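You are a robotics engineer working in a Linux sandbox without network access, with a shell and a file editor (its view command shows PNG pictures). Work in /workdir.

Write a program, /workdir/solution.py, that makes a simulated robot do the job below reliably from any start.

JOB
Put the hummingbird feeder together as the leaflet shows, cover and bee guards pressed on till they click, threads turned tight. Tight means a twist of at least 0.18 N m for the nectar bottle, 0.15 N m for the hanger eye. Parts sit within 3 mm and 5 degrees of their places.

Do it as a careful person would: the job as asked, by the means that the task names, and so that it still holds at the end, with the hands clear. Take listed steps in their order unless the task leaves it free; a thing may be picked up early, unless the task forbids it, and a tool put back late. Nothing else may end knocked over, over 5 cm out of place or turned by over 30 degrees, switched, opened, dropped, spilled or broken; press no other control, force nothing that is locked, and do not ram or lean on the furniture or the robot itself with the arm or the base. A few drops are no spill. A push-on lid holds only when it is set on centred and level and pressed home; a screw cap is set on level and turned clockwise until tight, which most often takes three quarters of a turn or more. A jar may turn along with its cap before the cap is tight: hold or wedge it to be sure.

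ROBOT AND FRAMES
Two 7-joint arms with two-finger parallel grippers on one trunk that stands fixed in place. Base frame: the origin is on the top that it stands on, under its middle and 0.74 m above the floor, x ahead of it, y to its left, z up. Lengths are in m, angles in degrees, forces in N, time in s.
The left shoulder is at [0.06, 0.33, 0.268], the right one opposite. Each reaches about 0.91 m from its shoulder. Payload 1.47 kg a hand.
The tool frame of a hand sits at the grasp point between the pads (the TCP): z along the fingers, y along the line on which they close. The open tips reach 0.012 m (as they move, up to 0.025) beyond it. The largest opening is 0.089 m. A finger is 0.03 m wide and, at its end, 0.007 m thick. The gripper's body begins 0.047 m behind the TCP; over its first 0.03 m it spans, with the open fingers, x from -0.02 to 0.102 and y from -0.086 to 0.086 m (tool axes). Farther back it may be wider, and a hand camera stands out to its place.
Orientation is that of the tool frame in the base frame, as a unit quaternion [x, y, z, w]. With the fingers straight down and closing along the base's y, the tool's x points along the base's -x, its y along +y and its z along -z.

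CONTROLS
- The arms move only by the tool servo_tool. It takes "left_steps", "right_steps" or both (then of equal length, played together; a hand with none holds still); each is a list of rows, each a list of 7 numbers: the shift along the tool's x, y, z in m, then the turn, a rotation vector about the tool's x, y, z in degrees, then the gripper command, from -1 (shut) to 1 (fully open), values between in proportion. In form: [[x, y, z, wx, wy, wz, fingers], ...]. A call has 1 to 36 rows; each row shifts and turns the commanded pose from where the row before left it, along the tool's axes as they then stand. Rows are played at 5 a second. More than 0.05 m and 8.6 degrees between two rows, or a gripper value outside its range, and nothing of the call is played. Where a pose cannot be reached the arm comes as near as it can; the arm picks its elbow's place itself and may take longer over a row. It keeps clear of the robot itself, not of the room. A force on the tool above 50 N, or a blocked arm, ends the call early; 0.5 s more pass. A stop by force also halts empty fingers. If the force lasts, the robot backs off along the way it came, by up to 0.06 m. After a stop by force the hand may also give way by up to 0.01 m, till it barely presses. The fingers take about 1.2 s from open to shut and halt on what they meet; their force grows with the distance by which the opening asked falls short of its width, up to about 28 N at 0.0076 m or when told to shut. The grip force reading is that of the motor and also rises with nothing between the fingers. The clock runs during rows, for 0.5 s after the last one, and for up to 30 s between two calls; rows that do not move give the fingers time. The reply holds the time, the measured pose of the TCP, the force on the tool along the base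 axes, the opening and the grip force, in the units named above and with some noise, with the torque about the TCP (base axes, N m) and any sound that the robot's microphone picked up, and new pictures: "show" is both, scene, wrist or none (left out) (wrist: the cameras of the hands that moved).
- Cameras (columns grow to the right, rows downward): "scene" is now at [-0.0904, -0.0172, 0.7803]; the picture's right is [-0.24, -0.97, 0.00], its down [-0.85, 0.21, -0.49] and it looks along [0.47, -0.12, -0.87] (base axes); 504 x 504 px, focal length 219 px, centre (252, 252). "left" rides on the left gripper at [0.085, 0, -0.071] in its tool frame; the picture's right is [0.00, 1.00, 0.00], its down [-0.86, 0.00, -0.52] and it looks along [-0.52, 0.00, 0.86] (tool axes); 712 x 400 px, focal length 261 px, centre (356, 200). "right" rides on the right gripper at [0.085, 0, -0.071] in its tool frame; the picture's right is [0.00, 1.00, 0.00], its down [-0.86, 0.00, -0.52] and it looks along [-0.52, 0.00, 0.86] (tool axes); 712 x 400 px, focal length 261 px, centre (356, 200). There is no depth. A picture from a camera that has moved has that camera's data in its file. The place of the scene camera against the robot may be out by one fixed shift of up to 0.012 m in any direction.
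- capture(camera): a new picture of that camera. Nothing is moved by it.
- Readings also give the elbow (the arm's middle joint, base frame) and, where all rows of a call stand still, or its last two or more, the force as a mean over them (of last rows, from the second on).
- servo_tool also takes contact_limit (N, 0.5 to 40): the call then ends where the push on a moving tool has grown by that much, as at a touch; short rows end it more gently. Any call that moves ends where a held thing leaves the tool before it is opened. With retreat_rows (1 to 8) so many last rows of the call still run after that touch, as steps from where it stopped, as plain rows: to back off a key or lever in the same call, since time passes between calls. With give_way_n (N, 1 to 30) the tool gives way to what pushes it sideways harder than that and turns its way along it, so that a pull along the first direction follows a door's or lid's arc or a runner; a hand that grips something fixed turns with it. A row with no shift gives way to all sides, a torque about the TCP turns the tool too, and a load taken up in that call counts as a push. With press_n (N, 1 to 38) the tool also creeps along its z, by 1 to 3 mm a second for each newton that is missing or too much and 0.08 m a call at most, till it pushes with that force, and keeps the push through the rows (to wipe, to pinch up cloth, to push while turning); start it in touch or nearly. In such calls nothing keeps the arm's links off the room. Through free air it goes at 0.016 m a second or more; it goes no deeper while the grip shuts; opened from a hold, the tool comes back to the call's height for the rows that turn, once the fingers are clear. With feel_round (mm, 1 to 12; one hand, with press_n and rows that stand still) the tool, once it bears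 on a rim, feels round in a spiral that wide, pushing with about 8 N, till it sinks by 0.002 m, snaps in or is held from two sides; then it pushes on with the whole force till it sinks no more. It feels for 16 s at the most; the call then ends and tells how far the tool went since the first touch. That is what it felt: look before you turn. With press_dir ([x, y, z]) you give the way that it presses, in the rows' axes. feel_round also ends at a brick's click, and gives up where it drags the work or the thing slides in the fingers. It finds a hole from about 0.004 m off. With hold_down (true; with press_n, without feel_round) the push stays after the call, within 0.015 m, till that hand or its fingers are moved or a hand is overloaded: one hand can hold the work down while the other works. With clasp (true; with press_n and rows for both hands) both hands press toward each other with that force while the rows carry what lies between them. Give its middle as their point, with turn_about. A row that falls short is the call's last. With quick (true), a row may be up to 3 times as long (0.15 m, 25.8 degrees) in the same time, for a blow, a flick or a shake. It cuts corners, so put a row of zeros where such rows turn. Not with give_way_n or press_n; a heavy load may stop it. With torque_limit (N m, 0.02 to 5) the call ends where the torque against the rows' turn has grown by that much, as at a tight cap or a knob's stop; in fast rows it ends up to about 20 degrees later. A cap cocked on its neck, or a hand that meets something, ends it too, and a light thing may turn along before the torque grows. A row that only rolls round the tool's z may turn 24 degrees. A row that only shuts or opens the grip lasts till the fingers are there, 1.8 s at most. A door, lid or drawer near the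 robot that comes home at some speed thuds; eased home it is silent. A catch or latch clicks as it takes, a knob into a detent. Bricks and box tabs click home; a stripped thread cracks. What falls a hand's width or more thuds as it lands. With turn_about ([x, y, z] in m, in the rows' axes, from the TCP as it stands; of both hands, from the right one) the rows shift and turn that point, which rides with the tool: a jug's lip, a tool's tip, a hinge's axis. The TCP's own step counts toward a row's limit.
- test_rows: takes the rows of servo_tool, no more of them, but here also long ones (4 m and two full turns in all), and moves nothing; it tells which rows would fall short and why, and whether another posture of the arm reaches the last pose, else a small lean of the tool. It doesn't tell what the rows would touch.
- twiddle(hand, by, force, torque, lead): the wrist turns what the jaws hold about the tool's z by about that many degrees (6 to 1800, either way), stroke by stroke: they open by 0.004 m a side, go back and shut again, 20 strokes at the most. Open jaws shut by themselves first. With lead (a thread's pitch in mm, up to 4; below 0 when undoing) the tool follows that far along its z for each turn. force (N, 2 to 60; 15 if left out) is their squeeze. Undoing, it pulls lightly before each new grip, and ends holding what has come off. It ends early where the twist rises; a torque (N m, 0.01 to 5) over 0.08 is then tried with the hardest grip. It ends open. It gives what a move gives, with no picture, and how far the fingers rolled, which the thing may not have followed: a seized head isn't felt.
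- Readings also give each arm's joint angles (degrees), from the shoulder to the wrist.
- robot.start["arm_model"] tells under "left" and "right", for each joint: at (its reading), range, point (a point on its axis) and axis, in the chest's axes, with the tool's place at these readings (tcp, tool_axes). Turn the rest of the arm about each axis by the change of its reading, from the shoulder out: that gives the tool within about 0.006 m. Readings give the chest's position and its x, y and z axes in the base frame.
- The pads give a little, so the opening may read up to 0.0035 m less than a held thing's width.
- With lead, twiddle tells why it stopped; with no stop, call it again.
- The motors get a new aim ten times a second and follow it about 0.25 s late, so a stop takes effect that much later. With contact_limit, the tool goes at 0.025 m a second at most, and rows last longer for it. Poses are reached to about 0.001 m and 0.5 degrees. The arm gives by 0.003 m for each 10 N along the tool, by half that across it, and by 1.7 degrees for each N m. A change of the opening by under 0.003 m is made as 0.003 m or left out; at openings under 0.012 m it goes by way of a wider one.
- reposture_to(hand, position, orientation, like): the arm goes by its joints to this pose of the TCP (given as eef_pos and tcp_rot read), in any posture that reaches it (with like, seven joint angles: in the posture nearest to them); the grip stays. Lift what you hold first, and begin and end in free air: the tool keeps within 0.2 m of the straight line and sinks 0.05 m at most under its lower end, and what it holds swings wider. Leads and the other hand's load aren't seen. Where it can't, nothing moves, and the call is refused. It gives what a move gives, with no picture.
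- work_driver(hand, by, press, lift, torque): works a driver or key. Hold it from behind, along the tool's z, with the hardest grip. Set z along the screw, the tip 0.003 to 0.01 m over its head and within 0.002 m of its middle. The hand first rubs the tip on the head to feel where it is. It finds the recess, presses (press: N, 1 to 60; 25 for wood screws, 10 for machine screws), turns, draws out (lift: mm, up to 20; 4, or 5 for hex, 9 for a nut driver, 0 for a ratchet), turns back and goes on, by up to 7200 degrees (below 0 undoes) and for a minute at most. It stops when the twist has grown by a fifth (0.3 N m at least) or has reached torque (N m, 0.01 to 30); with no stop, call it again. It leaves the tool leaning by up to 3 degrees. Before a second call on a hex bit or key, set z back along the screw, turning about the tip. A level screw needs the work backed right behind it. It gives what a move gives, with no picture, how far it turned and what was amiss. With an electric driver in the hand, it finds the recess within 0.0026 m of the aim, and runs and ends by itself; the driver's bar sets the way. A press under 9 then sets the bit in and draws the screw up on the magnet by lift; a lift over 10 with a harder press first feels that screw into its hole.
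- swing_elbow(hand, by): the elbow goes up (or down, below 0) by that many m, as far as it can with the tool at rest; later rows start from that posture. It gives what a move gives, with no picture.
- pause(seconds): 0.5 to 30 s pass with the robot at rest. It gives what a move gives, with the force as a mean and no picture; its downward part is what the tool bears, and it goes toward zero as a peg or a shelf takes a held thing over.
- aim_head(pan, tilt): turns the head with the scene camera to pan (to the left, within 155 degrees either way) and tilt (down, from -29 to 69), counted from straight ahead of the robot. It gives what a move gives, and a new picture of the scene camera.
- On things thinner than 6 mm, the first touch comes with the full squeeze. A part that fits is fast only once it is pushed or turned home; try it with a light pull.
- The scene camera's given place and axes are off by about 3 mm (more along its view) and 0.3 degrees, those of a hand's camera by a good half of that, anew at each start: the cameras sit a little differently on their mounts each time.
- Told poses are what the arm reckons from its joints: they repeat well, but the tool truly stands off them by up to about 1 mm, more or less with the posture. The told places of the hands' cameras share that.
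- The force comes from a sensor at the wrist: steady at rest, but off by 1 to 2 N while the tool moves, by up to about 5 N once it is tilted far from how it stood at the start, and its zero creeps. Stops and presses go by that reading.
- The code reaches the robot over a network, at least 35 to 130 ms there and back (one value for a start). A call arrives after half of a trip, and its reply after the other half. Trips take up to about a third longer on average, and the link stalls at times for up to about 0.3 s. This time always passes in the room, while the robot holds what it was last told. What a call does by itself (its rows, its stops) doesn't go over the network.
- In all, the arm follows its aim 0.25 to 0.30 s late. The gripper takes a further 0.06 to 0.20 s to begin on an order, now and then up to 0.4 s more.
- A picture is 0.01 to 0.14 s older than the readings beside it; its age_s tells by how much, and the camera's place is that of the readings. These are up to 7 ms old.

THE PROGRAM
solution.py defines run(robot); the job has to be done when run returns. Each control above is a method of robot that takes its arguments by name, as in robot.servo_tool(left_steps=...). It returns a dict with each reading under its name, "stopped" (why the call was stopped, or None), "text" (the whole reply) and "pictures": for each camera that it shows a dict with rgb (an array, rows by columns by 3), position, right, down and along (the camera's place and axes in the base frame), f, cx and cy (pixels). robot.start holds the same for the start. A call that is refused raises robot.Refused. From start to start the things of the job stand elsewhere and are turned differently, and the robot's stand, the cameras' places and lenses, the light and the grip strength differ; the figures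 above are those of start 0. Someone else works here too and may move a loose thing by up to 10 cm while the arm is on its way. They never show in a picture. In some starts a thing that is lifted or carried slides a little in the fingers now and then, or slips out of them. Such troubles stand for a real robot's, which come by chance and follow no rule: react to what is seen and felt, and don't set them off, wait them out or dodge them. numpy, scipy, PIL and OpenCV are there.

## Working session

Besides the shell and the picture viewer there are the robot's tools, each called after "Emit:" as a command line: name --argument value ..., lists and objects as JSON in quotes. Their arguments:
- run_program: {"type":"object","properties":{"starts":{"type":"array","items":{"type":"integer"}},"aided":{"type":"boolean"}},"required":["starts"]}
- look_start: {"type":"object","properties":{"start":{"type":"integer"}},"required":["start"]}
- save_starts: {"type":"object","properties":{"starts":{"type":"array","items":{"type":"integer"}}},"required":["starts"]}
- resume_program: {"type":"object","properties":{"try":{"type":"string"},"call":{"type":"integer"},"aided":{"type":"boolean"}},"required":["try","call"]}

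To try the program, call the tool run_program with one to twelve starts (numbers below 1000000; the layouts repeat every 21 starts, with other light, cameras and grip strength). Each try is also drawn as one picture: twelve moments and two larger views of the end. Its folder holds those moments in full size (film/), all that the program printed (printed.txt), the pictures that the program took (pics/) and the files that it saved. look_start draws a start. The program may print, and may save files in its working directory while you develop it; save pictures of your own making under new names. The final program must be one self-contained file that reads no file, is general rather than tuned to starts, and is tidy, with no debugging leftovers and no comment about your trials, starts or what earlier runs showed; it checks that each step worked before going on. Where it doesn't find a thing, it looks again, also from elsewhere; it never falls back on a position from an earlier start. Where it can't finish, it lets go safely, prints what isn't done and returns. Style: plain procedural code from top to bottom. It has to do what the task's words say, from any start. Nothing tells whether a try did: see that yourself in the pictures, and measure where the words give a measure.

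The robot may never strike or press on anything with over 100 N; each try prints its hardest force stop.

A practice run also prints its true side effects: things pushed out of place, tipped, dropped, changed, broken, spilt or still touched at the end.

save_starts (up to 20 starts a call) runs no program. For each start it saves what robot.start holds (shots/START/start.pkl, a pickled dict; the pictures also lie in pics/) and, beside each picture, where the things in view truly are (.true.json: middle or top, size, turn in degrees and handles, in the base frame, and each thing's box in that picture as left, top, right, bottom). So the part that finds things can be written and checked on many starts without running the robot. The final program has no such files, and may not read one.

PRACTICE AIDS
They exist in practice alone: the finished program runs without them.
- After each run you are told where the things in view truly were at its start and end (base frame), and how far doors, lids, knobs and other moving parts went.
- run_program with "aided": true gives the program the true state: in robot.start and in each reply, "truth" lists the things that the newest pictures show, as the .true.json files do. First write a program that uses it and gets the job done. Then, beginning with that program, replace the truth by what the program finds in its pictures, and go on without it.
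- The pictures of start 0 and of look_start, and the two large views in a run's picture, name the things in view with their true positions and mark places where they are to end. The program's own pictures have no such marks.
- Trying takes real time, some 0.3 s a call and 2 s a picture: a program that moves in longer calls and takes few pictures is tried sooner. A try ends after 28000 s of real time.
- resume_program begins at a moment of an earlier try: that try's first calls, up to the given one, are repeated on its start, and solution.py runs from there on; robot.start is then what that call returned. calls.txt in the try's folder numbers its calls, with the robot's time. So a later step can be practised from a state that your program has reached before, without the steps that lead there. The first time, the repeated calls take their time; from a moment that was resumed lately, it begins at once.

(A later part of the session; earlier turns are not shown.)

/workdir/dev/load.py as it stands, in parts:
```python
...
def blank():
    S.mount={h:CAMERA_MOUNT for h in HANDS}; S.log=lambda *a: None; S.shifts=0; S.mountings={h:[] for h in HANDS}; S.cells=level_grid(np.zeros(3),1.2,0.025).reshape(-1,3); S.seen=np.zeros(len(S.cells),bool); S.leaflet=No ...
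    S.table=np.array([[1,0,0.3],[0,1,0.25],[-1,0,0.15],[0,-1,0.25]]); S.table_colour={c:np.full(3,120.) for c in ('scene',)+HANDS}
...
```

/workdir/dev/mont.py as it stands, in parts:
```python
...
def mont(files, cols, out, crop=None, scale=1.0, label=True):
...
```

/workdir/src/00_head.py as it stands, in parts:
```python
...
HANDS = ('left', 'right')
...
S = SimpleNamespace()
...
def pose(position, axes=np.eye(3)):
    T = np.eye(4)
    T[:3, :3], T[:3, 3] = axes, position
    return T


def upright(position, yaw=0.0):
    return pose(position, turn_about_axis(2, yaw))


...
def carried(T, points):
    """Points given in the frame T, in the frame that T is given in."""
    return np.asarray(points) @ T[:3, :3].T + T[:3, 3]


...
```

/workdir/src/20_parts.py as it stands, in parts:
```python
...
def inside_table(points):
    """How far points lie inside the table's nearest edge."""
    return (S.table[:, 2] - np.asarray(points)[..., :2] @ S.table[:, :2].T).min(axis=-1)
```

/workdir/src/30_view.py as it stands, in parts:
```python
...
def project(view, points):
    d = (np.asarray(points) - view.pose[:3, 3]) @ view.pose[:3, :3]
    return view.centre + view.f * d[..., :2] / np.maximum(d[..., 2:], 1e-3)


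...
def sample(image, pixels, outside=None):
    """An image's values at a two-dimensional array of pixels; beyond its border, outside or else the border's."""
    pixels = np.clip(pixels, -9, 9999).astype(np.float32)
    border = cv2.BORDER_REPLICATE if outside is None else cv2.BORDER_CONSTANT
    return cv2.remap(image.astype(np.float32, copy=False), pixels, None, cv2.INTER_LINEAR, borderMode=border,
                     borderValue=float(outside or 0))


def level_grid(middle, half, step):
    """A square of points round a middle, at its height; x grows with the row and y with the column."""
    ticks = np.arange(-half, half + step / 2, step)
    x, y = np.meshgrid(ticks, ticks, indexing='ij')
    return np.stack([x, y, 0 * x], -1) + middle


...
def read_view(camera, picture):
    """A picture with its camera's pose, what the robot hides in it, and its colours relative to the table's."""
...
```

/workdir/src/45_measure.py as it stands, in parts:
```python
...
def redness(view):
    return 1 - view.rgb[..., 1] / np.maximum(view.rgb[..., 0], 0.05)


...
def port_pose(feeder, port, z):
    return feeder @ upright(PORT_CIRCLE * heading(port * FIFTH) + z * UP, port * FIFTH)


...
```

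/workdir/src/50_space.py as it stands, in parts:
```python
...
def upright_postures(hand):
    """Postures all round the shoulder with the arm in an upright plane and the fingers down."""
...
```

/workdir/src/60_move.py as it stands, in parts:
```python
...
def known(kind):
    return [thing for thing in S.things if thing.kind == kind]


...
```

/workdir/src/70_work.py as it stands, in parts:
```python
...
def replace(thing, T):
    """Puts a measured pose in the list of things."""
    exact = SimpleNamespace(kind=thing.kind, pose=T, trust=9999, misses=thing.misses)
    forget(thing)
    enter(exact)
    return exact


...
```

```bash
cd /workdir; grep -v ' dot [0-9]' runs/017_start77/log.txt | cut -c1-200 | awk '$1>354' | head -330; sed -n 28,36p runs/017_start77/calls.txt | cut -c1-400
```

```text
 355.2 c251 p53 > follow right 1 [40.5,-7.5,-18.9,143.5,-3.8,43.7,16.5]
 357.5 c254 p54 load flower [0.,0.,0.] [0.,0.,0.] 0
 357.5 c254 p54    true-believed load (tool axes) [1.25,-1.17,0.01] tilt 0
 357.5 c254 p54 feeder outline [401.9,-205.7] 0.613
 357.5 c254 p54 feeder outline [401.9,-205.7] 0.613
 358.9 c255 p55 > follow right 1 [40.8,-7.5,-19.3,143.4,-3.8,43.7,16.5]
 360.6 c258 p56 load flower [0.,0.,0.] [0.,0.,0.] 0
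 360.6 c258 p56    true-believed load (tool axes) [1.3,-0.76,-0.09] tilt 0
 360.6 c258 p56 feeder outline [401.9,-205.8] 0.606
 360.6 c258 p56 feeder outline [401.9,-205.8] 0.606
 362.0 c259 p57 SETBACK the feeder cannot be made out
 362.0 c259 p57 > recover
 362.0 c259 p57 > set_down (right) True
 362.0 c259 p57 > follow right 1 [50.9,-1.9,-1.7,140.3,-0.3,41.6,19.5]
 365.7 c262 p58 load flower [-1.76,-1.03,-0.] [0.,0.,0.] 0.284
 365.7 c262 p58    true-believed load (tool axes) [1.66,-1.05,-0.39] tilt 0
 374.1 c267 p58 > mount flower ========= 
 374.1 c267 p58 > pick_up flower [0.32,-0.03] right lean 0 cost 0.392 [40.3,-3.2,9.9,145.9,0.9,37.3,19.5]
 375.6 c268 p58 > follow right 1 [40.3,-3.2,9.9,145.9,0.9,37.3,19.5]
 377.6 c271 p59 examine flower (([324.9,-23.9] 0.715 0.93) ([324.9,-23.9] 0.714 0.93))
 382.9 c274 p59 gripped flower w 28.1 tcp [325.1,-23.9,26.4] F 28.1
 385.1 c276 p59 > put_on flower right
 385.1 c276 p59 > follow right 1 [27.1,2.7,-6.7,132.4,0.5,44.8,156.]
 389.3 c279 p60 load flower [-1.67,-1.05,0.] [0.,0.,0.] 0.688
 389.3 c279 p60    true-believed load (tool axes) [-1.06,-2.37,-0.59] tilt 0
 389.3 c279 p60 feeder outline [402.2,-205.6] 0.929
 389.3 c279 p60 dots fit [-0.13,-0.01,0.47] [0.01,0.03,0.14,0.06]
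 389.3 c279 p60    true-believed feeder [0.86,0.55] cover [0.86,0.55] -0.375
 389.3 c279 p60 > follow right 1 [27.7,2.2,-5.5,133.,0.3,44.7,157.5]
 391.4 c282 p61 load flower [-1.66,-1.03,0.] [0.,0.,0.] 0.668
 391.4 c282 p61    true-believed load (tool axes) [-1.48,-2.09,-0.69] tilt 0
 391.4 c282 p61 feeder outline [402.2,-205.7] 0.947
 391.4 c282 p61 dots fit [-0.16,-0.09,0.02] [0.05,0.02,0.12]
 391.4 c282 p61    true-believed feeder [0.95,0.67] cover [0.95,0.67] -0.39
 395.5 c285 p61 hover err [0.25,0.09]
 398.2 c286 p61 touch at 53.4
 399.8 c287 p61 pressed to 42.4
 403.4 c289 p61 home at 37.6
 408.1 c294 p62 shows flower 0.855
 408.1 c294 p62 > mount guard ========= 
 408.1 c294 p62 > pick_up guard [0.38,0.19] left lean 0 cost 0.728 [31.3,-6.3,-5.,148.7,-0.9,37.6,135.]
 409.3 c295 p62 > follow left 2 [31.3,-6.3,-5.,148.7,-0.9,37.6,135.]
 416.5 c300 p63 examine guard (([380.4,192.6] 1 0.997) ([380.4,192.6] 1 0.997))
 422.5 c303 p63 gripped guard w 15.9 tcp [379.8,192.4,28.5] F 27.9
 424.7 c305 p63 > put_on guard left
 424.7 c305 p63 > follow right 1 [-14.,-20.4,0.,132.,0.,68.4,137.5]
 426.6 c306 p63 > follow left 1 [56.9,34.3,0.5,86.7,-0.5,59.1,144.]
 429.7 c309 p64 load guard [0.,0.,0.] [0.,0.,0.] 0
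 429.7 c309 p64    true-believed load (tool axes) [-0.46,0.47,-0.8] tilt 0
 429.7 c309 p64 feeder outline [404.6,-205.] 0.681
 429.7 c309 p64 dots fit [-0.23,0.06,-0.88] [0.34,0.07]
 429.7 c309 p64    true-believed feeder [-0.44,-1.21] cover [-0.44,-1.21] -0.511
 433.8 c312 p64 hover err [-0.18,0.48]
 440.7 c315 p64 home at 46.4
 440.7 c316 p64 TEXT heard: snap
 442.7 c316 p64 click? 20 1 45.1 (-3.8 5.1 19.4)
 447.3 c321 p65 shows guard 1
 447.3 c321 p65 > mount guard ========= 
 447.3 c321 p65 > pick_up guard [0.65,-0.06] right lean 0 cost 0.76 [27.5,40.7,-1.7,81.3,1.3,58.1,61.5]
 449.2 c322 p65 > follow left 1 [56.,-14.5,0.,91.6,0.,102.9,137.5]
 451.1 c323 p65 > follow right 1 [27.5,40.7,-1.7,81.3,1.3,58.1,61.5]
 454.2 c326 p66 examine guard (([654.6,-64.1] 0.949 0.989) ([654.6,-64.1] 0.949 0.989))
 460.0 c329 p66 gripped guard w 15.9 tcp [654.7,-64.4,28.] F 28.0
 462.2 c331 p66 > put_on guard right
 462.2 c331 p66 > follow right 1 [19.2,-8.1,-1.4,144.5,-0.,43.5,76.5]
 465.2 c334 p67 load guard [-0.41,-0.16,0.] [0.,0.,0.] 0.261
 465.2 c334 p67    true-believed load (tool axes) [0.21,-1.8,0.01] tilt 0
 465.2 c334 p67 feeder outline [402.9,-205.7] 0.706
 465.2 c334 p67 dots fit [-0.,0.78,-0.96] [0.15,3.53]
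 465.2 c334 p67 feeder outline [402.9,-205.7] 0.7
 465.2 c334 p67 dots fit [-0.01,0.78,-0.96] [0.15,3.52]
 466.6 c335 p68 > follow right 1 [26.3,-23.,1.5,158.,1.,45.,49.5]
 468.9 c338 p69 load guard [-0.49,-0.79,0.] [0.,0.,0.] 0.0222
 468.9 c338 p69    true-believed load (tool axes) [0.65,-0.72,-0.4] tilt 0
 468.9 c338 p69 feeder outline [403.5,-206.] 0.894
 468.9 c338 p69 dots fit [-0.2,-0.09,0.04] [0.12,0.02,0.11]
 468.9 c338 p69    true-believed feeder [0.65,0.92] cover [0.65,0.92] -0.554
 473.0 c341 p69 hover err [0.01,0.22]
 479.5 c344 p69 home at 46.4
 479.5 c345 p69 TEXT heard: snap
 481.5 c345 p69 click? 20 1 45.1 (-4.6 -0.4 19.2)
 486.1 c350 p70 shows guard 1
 486.1 c350 p70 > mount guard ========= 
 486.1 c350 p70 > pick_up guard [0.51,-0.16] right lean 0 cost 0.685 [17.,8.9,3.4,130.3,-0.8,40.8,3.]
 488.4 c351 p70 > follow right 1 [17.,8.9,3.4,130.3,-0.8,40.8,3.]
 491.0 c354 p71 examine guard (([512.2,-162.9] 1 0.997) ([512.2,-162.9] 1 0.997))
 497.2 c357 p71 gripped guard w 15.5 tcp [512.4,-162.8,28.4] F 27.5
 499.5 c359 p71 > put_on guard right
 499.5 c359 p71 > follow right 1 [21.1,-7.,-2.2,143.3,-0.6,43.9,-24.]
 502.4 c362 p72 load guard [-0.06,0.22,0.] [0.,0.,0.] 0.0923
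 502.4 c362 p72    true-believed load (tool axes) [0.98,1.39,-0.6] tilt 0
 502.4 c362 p72 feeder outline [402.6,-206.2] 0.65
 502.4 c362 p72 dots fit [-0.04,0.47,-0.05] [0.07,0.16,0.12]
 502.4 c362 p72    true-believed feeder [1.12,-0.16] cover [1.12,-0.16] -0.502
 507.3 c365 p72 hover err [0.32,0.52]
 513.8 c368 p72 home at 46.8
 513.8 c369 p72 TEXT heard: snap
 515.8 c369 p72 click? 20 1 45.4 (-4.1 -1.4 17.9)
 520.2 c374 p73 shows guard 1
 520.2 c374 p73 > mount guard ========= 
 520.2 c374 p73 > pick_up guard [0.23,0.2] right lean 0 cost 0.636 [69.1,24.,-0.1,108.3,0.,47.6,-75.]
 522.4 c375 p73 > follow left 1 [112.,-30.5,0.,104.3,0.,106.1,136.8]
 524.5 c376 p73 > follow right 1 [69.1,24.,-0.1,108.3,0.,47.6,-75.]
 527.2 c379 p74 examine guard (([234.4,196.8] 0.932 0.983) ([234.4,196.8] 0.932 0.983))
 533.2 c382 p74 gripped guard w 15.9 tcp [234.1,196.9,28.2] F 28.1
 535.5 c384 p74 > put_on guard right
 535.5 c384 p74 > follow right 1 [12.3,-22.6,-0.8,157.7,-0.6,45.,-37.5]
 538.2 c387 p75 load guard [-0.19,-0.95,-0.] [0.,0.,0.] 0.0622
 538.2 c387 p75    true-believed load (tool axes) [1.21,0.14,-0.4] tilt 0
 538.2 c387 p75 feeder outline [402.3,-206.] 0.872
 538.2 c387 p75 dots fit [-0.1,0.19,-0.29] [0.17,0.25,0.02]
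 538.2 c387 p75    true-believed feeder [1.6,-0.16] cover [1.6,-0.16] -0.211
 542.3 c390 p75 hover err [0.1,-0.16]
 549.0 c393 p75 home at 46.5
 549.0 c394 p75 TEXT heard: snap
 551.0 c394 p75 click? 20 1 45.3 (-5.2 -0.6 20.3)
 555.6 c399 p76 shows guard 1
 555.6 c399 p76 > mount guard ========= 
 555.6 c399 p76 > pick_up guard [0.3,0.12] left lean 0 cost 0.649 [39.6,-17.1,6.8,159.1,3.2,37.9,79.5]
 557.8 c400 p76 > follow left 1 [39.6,-17.1,6.8,159.1,3.2,37.9,79.5]
 560.7 c403 p77 examine guard (([299.1,121.9] 1 0.98) ([299.1,121.9] 1 0.98))
 566.6 c406 p77 gripped guard w 15.5 tcp [299.1,121.9,28.2] F 27.6
 568.8 c408 p77 > put_on guard left
 568.8 c408 p77 > follow right 1 [-28.,-20.4,0.,132.,0.,68.4,-34.5]
 570.6 c409 p77 > follow left 1 [55.4,42.,1.8,73.9,-1.4,64.4,-1.5]
 573.8 c412 p78 load guard [0.54,-0.26,-0.] [0.,0.,0.] 0.722
 573.8 c412 p78    true-believed load (tool axes) [0.73,-0.2,-0.5] tilt 0
 573.8 c412 p78 feeder outline [403.5,-205.3] 0.688
 573.8 c412 p78 dots fit [0.36,-0.07,0.25] [0.15,0.4,0.39,0.37]
 573.8 c412 p78    true-believed feeder [0.32,-0.44] cover [0.32,-0.44] -0.463
 577.9 c415 p78 hover err [0.09,0.22]
 584.4 c418 p78 home at 46.3
 584.4 c419 p78 TEXT heard: snap
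 586.4 c419 p78 click? 20 1 45.1 (-2.4 4.9 19.3)
 590.8 c424 p79 shows guard 1
 590.8 c424 p79 > mount bottle ========= 
 590.8 c424 p79 > shift bottle
 590.8 c424 p79 > pick_up bottle [0.14,0.12] left lean 45 cost 0.843 [19.1,46.3,59.1,98.8,-23.4,101.8,-153.]
 595.2 c425 p79 > follow left 2 [19.1,46.3,59.1,98.8,-23.4,101.8,-153.]
 601.0 c429 p80 examine bottle (([139.5,125.2] 0.955 0.951) ([139.5,125.2] 0.955 0.951))
 607.6 c432 p80 gripped bottle w 52.2 tcp [176.6,44.1,38.7] F 27.1
 609.8 c434 p80 > set_down (left right) True
 609.8 c434 p80 > follow left 2 [56.7,16.2,0.8,108.6,2.3,100.,3.]
 617.4 c438 p81 load bottle [4.65,0.27,0.14] [0.,7.3,-0.] 0.327
 617.4 c438 p81    true-believed load (tool axes) [-5.13,0.29,-5.25] tilt 0
 625.8 c443 p81 > pick_up bottle [0.22,0.05] left lean 0 cost 0.318 [61.,-31.7,0.8,146.1,0.4,65.7,43.5]
 627.5 c444 p81 > follow left 1 [61.,-31.7,0.8,146.1,0.4,65.7,43.5]
 630.0 c447 p82 examine bottle (([225.1,49.5] 0.743 0.984) ([225.1,49.5] 0.752 0.984))
 637.4 c450 p82 gripped bottle w 51.1 tcp [224.9,49.9,124.] F 27.1
 639.5 c452 p82 > put_on bottle left
 639.5 c452 p82 > follow left 1 [88.3,16.4,-35.6,101.4,10.3,65.4,57.]
 642.1 c455 p83 load bottle [0.54,-0.21,-0.47] [-0.,0.59,-0.] 0.692
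 642.1 c455 p83    true-believed load (tool axes) [-0.07,0.01,-8.3] tilt 0
 642.1 c455 p83 feeder outline [403.8,-205.8] 0.806
 642.1 c455 p83    true-believed feeder [0.2,-0.17] cover [0.2,-0.17] -0.463
 646.5 c458 p83 hover err [-0.5,-0.37]
 653.9 c461 p83 home at 45.3
 658.8 c463 p83 stroke None 43.2 0.01 [51.1,36.7,9.,75.8,-5.6,68.,-112.]
 671.9 c470 p83 stroke None 40.9 0.03 [47.3,37.,14.6,76.6,-9.6,67.5,-109.8]
 684.3 c477 p83 stroke None 38.1 0.03 [44.,37.8,19.2,76.7,-12.6,67.6,-108.3]
 696.5 c484 p83 stroke None 35.4 0.07 [42.,38.4,22.2,76.8,-14.9,67.5,-106.9]
 705.2 c490 p83 stroke stopped in row 3 (left hand): the torque grew by the amount asked; the commanded pose is now the measured one 34.8 -0.02 [59.3,36.5,-2.5,77.3,1.3,66.2,40.3]
 706.6 c491 p83 tighten 25 0.02 34.6
 708.0 c492 p83 tighten 25 0.16 34.4
 709.4 c493 p83 tighten 25 0.21 34.3
 710.9 c494 p83 tighten 25 0.15 34.3
 712.3 c495 p83 tighten 25 0.28 34.2
 716.9 c500 p84 shows bottle 0.988
 716.9 c500 p84 > mount moat ========= 
 716.9 c500 p84 > pick_up moat [0.68,-0.16] right lean 0 cost 0.511 [14.2,37.1,0.7,84.9,-0.5,58.,-3.]
 718.8 c501 p84 > follow left 1 [56.,-14.5,0.,91.6,0.,102.9,26.6]
 720.8 c502 p84 > follow right 1 [14.2,37.1,0.7,84.9,-0.5,58.,-3.]
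 723.5 c505 p85 examine moat (([683.4,-164.7] 0.9 0.987) ([683.4,-164.7] 0.9 0.987))
 729.5 c508 p85 gripped moat w 53.3 tcp [683.1,-164.6,25.8] F 27.5
 731.7 c510 p85 > put_on moat right
 731.7 c510 p85 > follow right 1 [19.6,-27.3,0.2,138.,0.2,69.3,0.]
 734.7 c513 p86 load moat [-0.66,0.06,0.12] [-0.,3.14,0.] 0.875
 734.7 c513 p86    true-believed load (tool axes) [2.3,-0.71,-1.09] tilt 0
 734.7 c513 p86 stud share 0.875
 734.7 c513 p86    true-believed feeder [0.7,1.1] cover [0.7,1.1] 25.5
 738.6 c516 p86 hover err [-0.32,0.07]
 741.6 c517 p86 touch at 186.3
 743.2 c518 p86 pressed to 175.4
 746.2 c520 p86 home at 172.3
 750.8 c525 p87 shows moat 0.952
 750.8 c525 p87 > mount eye ========= 
 750.8 c525 p87 > shift eye
 750.8 c525 p87 > pick_up eye [0.48,0.09] right lean 57 cost 1.19 [16.7,38.4,-2.6,97.1,60.,75.1,-135.]
 755.1 c526 p87 > follow right 1 [16.7,38.4,-2.6,97.1,60.,75.1,-135.]
 759.3 c529 p88 examine eye (([478.9,88.8] 0.981 0.77) ([478.9,88.8] 0.981 0.77))
 765.1 c532 p88 gripped eye w 21.8 tcp [492.8,60.3,30.6] F 27.5
 767.3 c534 p88 > set_down (left right) True
 767.3 c534 p88 > follow left 1 [98.,-30.5,0.,104.3,0.,106.1,26.]
 769.2 c535 p88 > follow right 1 [44.3,28.7,1.1,96.7,1.3,87.6,3.]
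 773.9 c538 p89 load eye [-1.04,-0.02,-0.15] [0.,2.47,-0.] 0.534
 773.9 c538 p89    true-believed load (tool axes) [0.85,-0.27,-1.89] tilt 6
 782.1 c543 p89 > pick_up eye [0.35,-0.03] right lean 0 cost 0.31 [42.3,-1.4,7.4,134.8,0.2,46.5,97.5]
 784.0 c544 p89 > follow right 1 [42.3,-1.4,7.4,134.8,0.2,46.5,97.5]
 787.4 c547 p90 examine eye (([351.2,-23.7] 0.844 0.854) ([351.2,-23.7] 0.831 0.849))
 794.2 c550 p90 gripped eye w 4.8 tcp [350.8,-24.,56.8] F 26.4
 796.4 c552 p90 > put_on eye right
 796.4 c552 p90 > follow right 2 [37.6,-25.9,-17.8,133.4,-8.3,71.5,-49.5]
 802.1 c556 p91 load eye [-0.85,-0.,-1.08] [0.,0.97,0.] 0.285
 802.1 c556 p91    true-believed load (tool axes) [-1.03,0.75,-1.2] tilt 0
 802.1 c556 p91 stud share 0.912
 802.1 c556 p91    true-believed feeder [0.25,0.01] cover [0.25,0.01] 25.5
 806.0 c559 p91 hover err [0.19,0.07]
 812.8 c562 p91 home at 180.3
 817.7 c564 p91 stroke None 179.3 0.01 [8.4,-20.6,10.2,135.8,3.5,64.5,122.8]
 829.3 c571 p91 stroke None 178.8 0.02 [6.1,-20.5,12.6,135.8,4.3,64.1,122.2]
 841.2 c578 p91 stroke None 176.3 0.03 [4.5,-20.3,13.9,135.8,5.,64.,121.9]
 853.4 c585 p91 stroke None 174.5 0.03 [1.4,-21.,16.7,136.5,6.2,63.8,120.8]
 865.2 c592 p91 stroke None 173.0 0.03 [-0.8,-20.9,18.7,136.4,7.,63.6,120.2]
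 877.3 c599 p91 stroke None 172.3 0.05 [-2.6,-21.1,20.3,136.4,7.7,63.9,119.4]
 885.9 c605 p91 stroke stopped in row 3 (right hand): the torque grew by the amount asked; the commanded pose is now the measured one 172.6 -0.03 [22.2,-20.,-2.2,136.8,-1.1,63.3,-44.7]
 887.3 c606 p91 tighten 25 0.06 172.4
 888.7 c607 p91 tighten 25 0.17 172.4
 890.1 c608 p91 tighten 25 0.24 172.4
 894.7 c613 p92 shows eye 0.959
 894.7 c613 p92 END cpu 37.6
28 42.9 s servo_tool
29 44.8 s reposture_to
30 45.6 s servo_tool
31 45.7 s capture
32 47.5 s servo_tool
33 50.4 s servo_tool
34 51.4 s servo_tool
35 52.4 s servo_tool
36 54.6 s servo_tool
```

View /workdir/runs/017_start77/film.png

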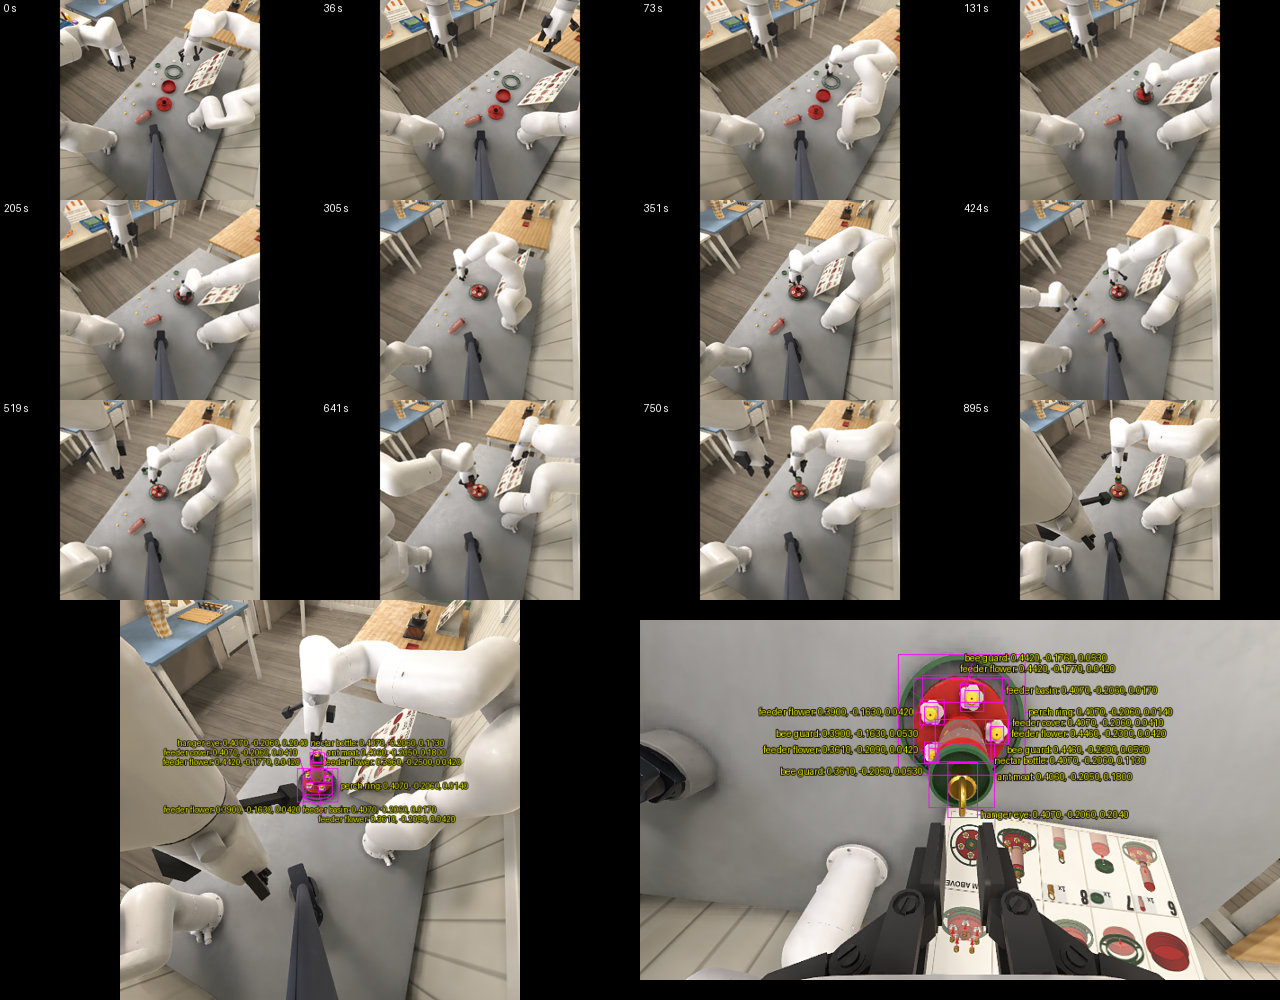

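```bash
cd /workdir; ls runs/017_start77/pics | head -20; cat dev/load.py dev/mont.py; python - <<'E'
import pickle
s=pickle.load(open('runs/017_start77/snap.pkl','rb'))
print([(x['n'],x['cam']) for x in s[:16]]); print(s[38]['pic'].keys(), s[38]['truth'][:2])
E
```

```text
000_left.json
000_left.png
000_right.json
000_right.png
000_scene.json
000_scene.png
001_scene.json
001_scene.png
002_scene.json
002_scene.png
003_scene.json
003_scene.png
005_left.json
005_left.png
007_right.json
007_right.png
008_scene.json
008_scene.png
011_left.json
011_left.png
import glob, sys
sys.path.insert(0,'/workdir/dev')
for _f in sorted(glob.glob('/workdir/src/[0-9]*.py')): exec(compile(open(_f).read(),_f,'exec'))
from data import TRUTH, views as rawviews
from mont import mont
import time, pickle
np.set_printoptions(precision=3,suppress=True,linewidth=170)
def blank():
    S.mount={h:CAMERA_MOUNT for h in HANDS}; S.log=lambda *a: None; S.shifts=0; S.mountings={h:[] for h in HANDS}; S.cells=level_grid(np.zeros(3),1.2,0.025).reshape(-1,3); S.seen=np.zeros(len(S.cells),bool); S.leaflet=None; S.things=[]; S.mounted=[]; S.held=None
    S.table=np.array([[1,0,0.3],[0,1,0.25],[-1,0,0.15],[0,-1,0.25]]); S.table_colour={c:np.full(3,120.) for c in ('scene',)+HANDS}
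def getviews(L,idx):
    out=[]; V=rawviews(L)
    for i in idx:
        c,r,t=V[i]; S.reading=r; out.append(read_view(c['name'],c))
    return out
def world(L):
    ROOM=pickle.load(open('/workdir/tmp/room.pkl','rb')); blank(); S.table,S.leaflet=ROOM[L]; S.reading=rawviews(L)[8][1]
    for t in TRUTH[L]:
        k=t['kind']; y=t['yaw']*DEG
        if k=='leaflet': S.leaflet=upright(np.r_[t['p'][:2],0],y); continue
        T=lying(k,t['p'],y-(np.pi/2 if k=='eye' else np.pi)) if k in('eye','bottle') else upright(np.r_[t['p'][:2],0],y+{'flower':54,'ring':90,'cover':90}.get(k,0)*DEG)
        S.things.append(SimpleNamespace(kind=k,pose=T,trust=100,misses=0))
    sp=np.vstack([standing_spheres(h,joints(h)) for h in HANDS])
    S.walls=np.maximum(S.table[:,2]+WALL_GAP,(sp[:,:2]@S.table[:,:2].T+sp[:,3:]).max(0)+0.005)
    S.cells=S.cells[inside_table(S.cells)>0.01]; S.seen=np.ones(len(S.cells),bool)
    S.upright={h:upright_postures(h) for h in HANDS}
import sys, cv2, numpy as np, os
def mont(files, cols, out, crop=None, scale=1.0, label=True):
    ims=[]
    for f in files:
        im=cv2.imread(f) if isinstance(f,str) else f
        if crop: im=im[crop[1]:crop[3],crop[0]:crop[2]]
        im=cv2.resize(im,None,fx=scale,fy=scale,interpolation=cv2.INTER_CUBIC if scale>1 else cv2.INTER_AREA)
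        if label and isinstance(f,str): cv2.putText(im,os.path.basename(f)[:-4],(3,14),0,0.45,(0,255,255),1)
        ims.append(im)
    h=max(i.shape[0] for i in ims); w=max(i.shape[1] for i in ims); rows=-(-len(ims)//cols)
    M=np.zeros((h*rows,w*cols,3),np.uint8)
    for k,im in enumerate(ims): M[(k//cols)*h:(k//cols)*h+im.shape[0],(k%cols)*w:(k%cols)*w+im.shape[1]]=im
    cv2.imwrite(out,M)
[(1, 'scene'), (2, 'scene'), (3, 'scene'), (4, 'left'), (5, 'right'), (6, 'scene'), (7, 'left'), (8, 'left'), (9, 'left'), (10, 'right'), (11, 'right'), (12, 'right'), (13, 'scene'), (14, 'right'), (15, 'right'), (16, 'right')]
dict_keys(['position', 'right', 'down', 'along', 'f', 'cx', 'cy', 'age_s', '_n']) [{'name': 'feeder basin', 'centre': [0.403, -0.205, 0.017], 'size': [0.134, 0.134, 0.034], 'yaw': -143.0, 'tilt': 0, 'foot_top_z': [0.0, 0.034]}, {'name': 'perch ring', 'centre': [0.403, -0.206, 0.014], 'size': [0.181, 0.181, 0.012], 'yaw': -64.0, 'tilt': 0, 'foot_top_z': [0.008, 0.02]}]
```

```bash
cd /workdir; cat > dev/snap.py <<'E'
exec(open('/workdir/dev/load.py').read())
import copy, os
_C={}
def snaps(run):
    run=sorted(glob.glob('/workdir/runs/%s*'%run))[0] if not os.path.isdir(run) else run
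    if run not in _C: _C[run]=pickle.load(open(run+'/snap.pkl','rb'))
    return run,_C[run]
def png(run,n):
    run,s=snaps(run); x=s[n-1]; return '%s/pics/%03d_%s.png'%(run,x['call'],x['cam'])
def restore(run,n,log=False):
    r,s=snaps(run); x=s[n-1]; up=getattr(S,'upright',None); blank()
    vars(S).update(copy.deepcopy(x['state'])); S.reading=x['reading']
    S.cells=level_grid(np.zeros(3),1.2,0.025).reshape(-1,3); S.cells=S.cells[inside_table(S.cells)>0.01]
    if len(S.seen)!=len(S.cells): S.seen=np.zeros(len(S.cells),bool)
    S.log=(lambda *a: print(*a)) if log else (lambda *a:None); S.check=lambda *a:None
    S.upright=up or {h:upright_postures(h) for h in HANDS}
    pic=dict(x['pic']); pic['rgb']=cv2.imread(png(run,n))[...,::-1].copy()
    v=read_view(x['cam'],pic); v.raw=pic['rgb']; v.truth=x['truth']
    return v
E
python - <<'E'
exec(open('/workdir/dev/snap.py').read())
mont([png('017',n) for n in (14,24,39,67)],2,'tmp/m.png')
E
```

```text
[ WARN:0@0.309] global loadsave.cpp:275 findDecoder imread_('/workdir/runs/017_start77/pics/031_right.png'): can't open/read file: check file path/integrity
Traceback (most recent call last):
  File "<stdin>", line 2, in <module>
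  File "/workdir/dev/mont.py", line 7, in mont
    im=cv2.resize(im,None,fx=scale,fy=scale,interpolation=cv2.INTER_CUBIC if scale>1 else cv2.INTER_AREA)
cv2.error: OpenCV(4.12.0) /io/opencv/modules/imgproc/src/resize.cpp:4208: error: (-215:Assertion failed) !ssize.empty() in function 'resize'
```

View /workdir/tmp/m.png

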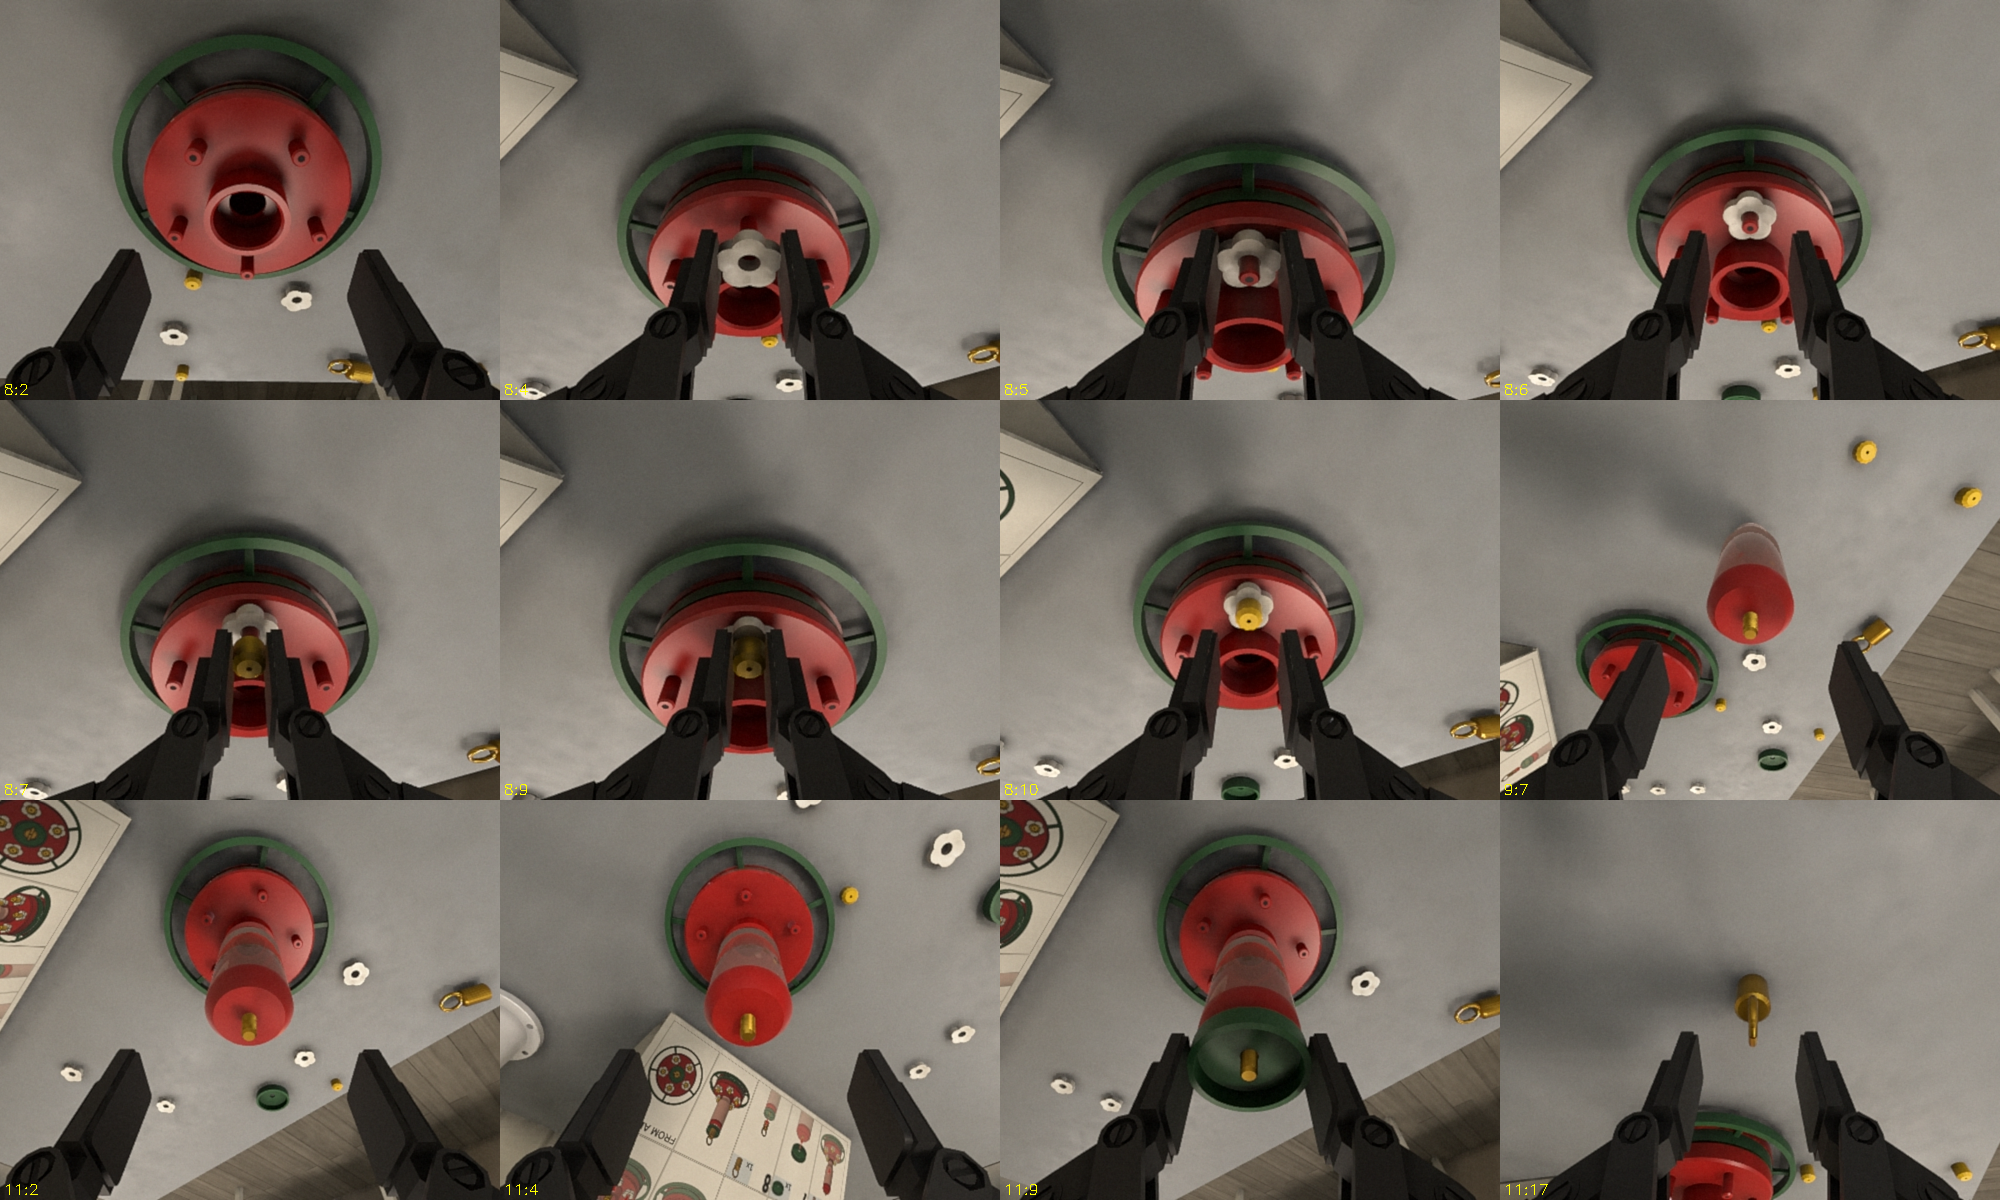

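```bash
cd /workdir; ls runs/017_start77/pics | grep png | sed -n '4,24p' | tr '\n' ' '; ls runs/017_start77/pics | grep -c png; python - <<'E'
import pickle
s=pickle.load(open('runs/017_start77/snap.pkl','rb'))
print([(x['call'],x['cam']) for x in s[:21]],len(s))
E
head -14 runs/017_start77/calls.txt; ls runs/017_start77/pics | grep png | tail -5
```

```text
001_scene.png 002_scene.png 003_scene.png 005_left.png 007_right.png 008_scene.png 011_left.png 015_left.png 018_left.png 022_right.png 025_right.png 029_right.png 030_scene.png 035_right.png 045_right.png 055_right.png 063_right.png 067_right.png 081_right.png 086_right.png 095_right.png 95
[(1, 'scene'), (2, 'scene'), (3, 'scene'), (5, 'left'), (7, 'right'), (8, 'scene'), (11, 'left'), (14, 'left'), (17, 'left'), (20, 'right'), (23, 'right'), (26, 'right'), (27, 'scene'), (31, 'right'), (39, 'right'), (47, 'right'), (54, 'right'), (57, 'right'), (68, 'right'), (72, 'right'), (80, 'right')] 92
1 2.5 s aim_head
2 6.2 s aim_head
3 8.5 s aim_head
4 10.4 s servo_tool
5 10.5 s capture
6 12.1 s servo_tool
7 12.2 s capture
8 13.3 s aim_head
9 15.8 s reposture_to
10 16.6 s servo_tool
11 16.6 s capture
12 19.6 s reposture_to
13 20.4 s servo_tool
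14 20.5 s capture
575_right.png
584_right.png
593_right.png
603_right.png
662_right.png
```

```bash
cd /workdir; python - <<'E'
s=open('dev/snap.py').read()
s=s.replace("""x=s[n-1]; return '%s/pics/%03d_%s.png'%(run,x['call'],x['cam'])""","""return sorted(glob.glob(run+'/pics/*.png'),key=lambda f:int(os.path.basename(f).split('_')[0]))[-len(s):][n-1]""")
open('dev/snap.py','w').write(s)
E
python - <<'E'
exec(open('/workdir/dev/snap.py').read())
mont([png('017',n) for n in (14,24,39,67)],2,'tmp/m.png')
E
```

```text
(no output)
```

View /workdir/tmp/m.png

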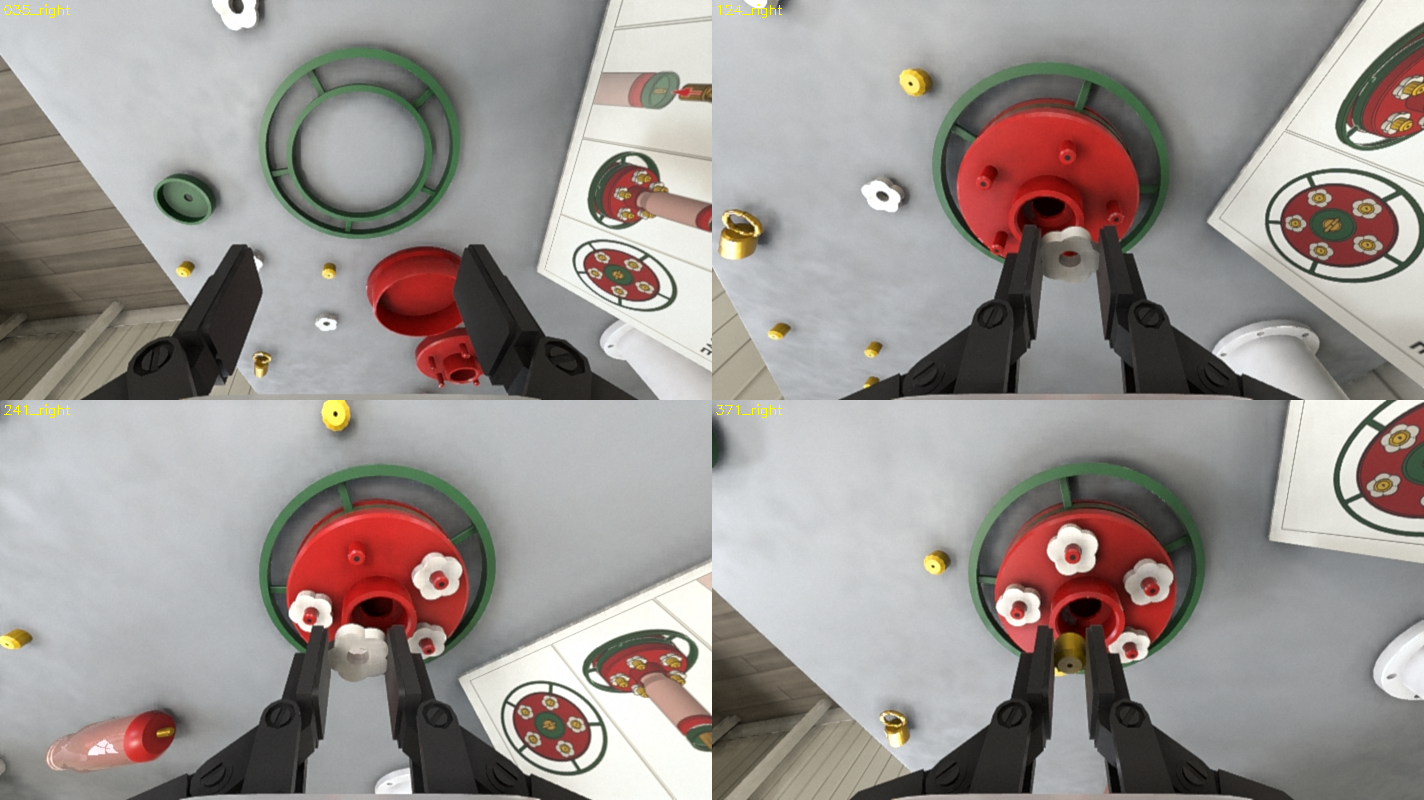

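```bash
cd /workdir; python - <<'E'
exec(open('/workdir/dev/snap.py').read())
ims=[]
for n in (24,31,39,60,64,67,72,78):
    v=restore('017',n); f=known('basin')[0]; T=upright(f.pose[:3,3],S.feeder_yaw)
    row=[]
    for port in range(5):
        g=level_grid(np.zeros(3),0.012,0.0002); p=project(v,carried(port_pose(T,port,0.0555),g))
        row.append(sample(v.raw,p).astype(np.uint8)[...,::-1])
    g=level_grid(np.zeros(3),0.012,0.0002)
    for port in range(5):
        p=project(v,carried(port_pose(T,port,0.0555),g)); row.append(cv2.cvtColor(np.clip(sample(redness(v),p)*255,0,255).astype(np.uint8),cv2.COLOR_GRAY2BGR))
    ims+=row
mont(ims,10,'tmp/m.png')
E
```

```text
(no output)
```

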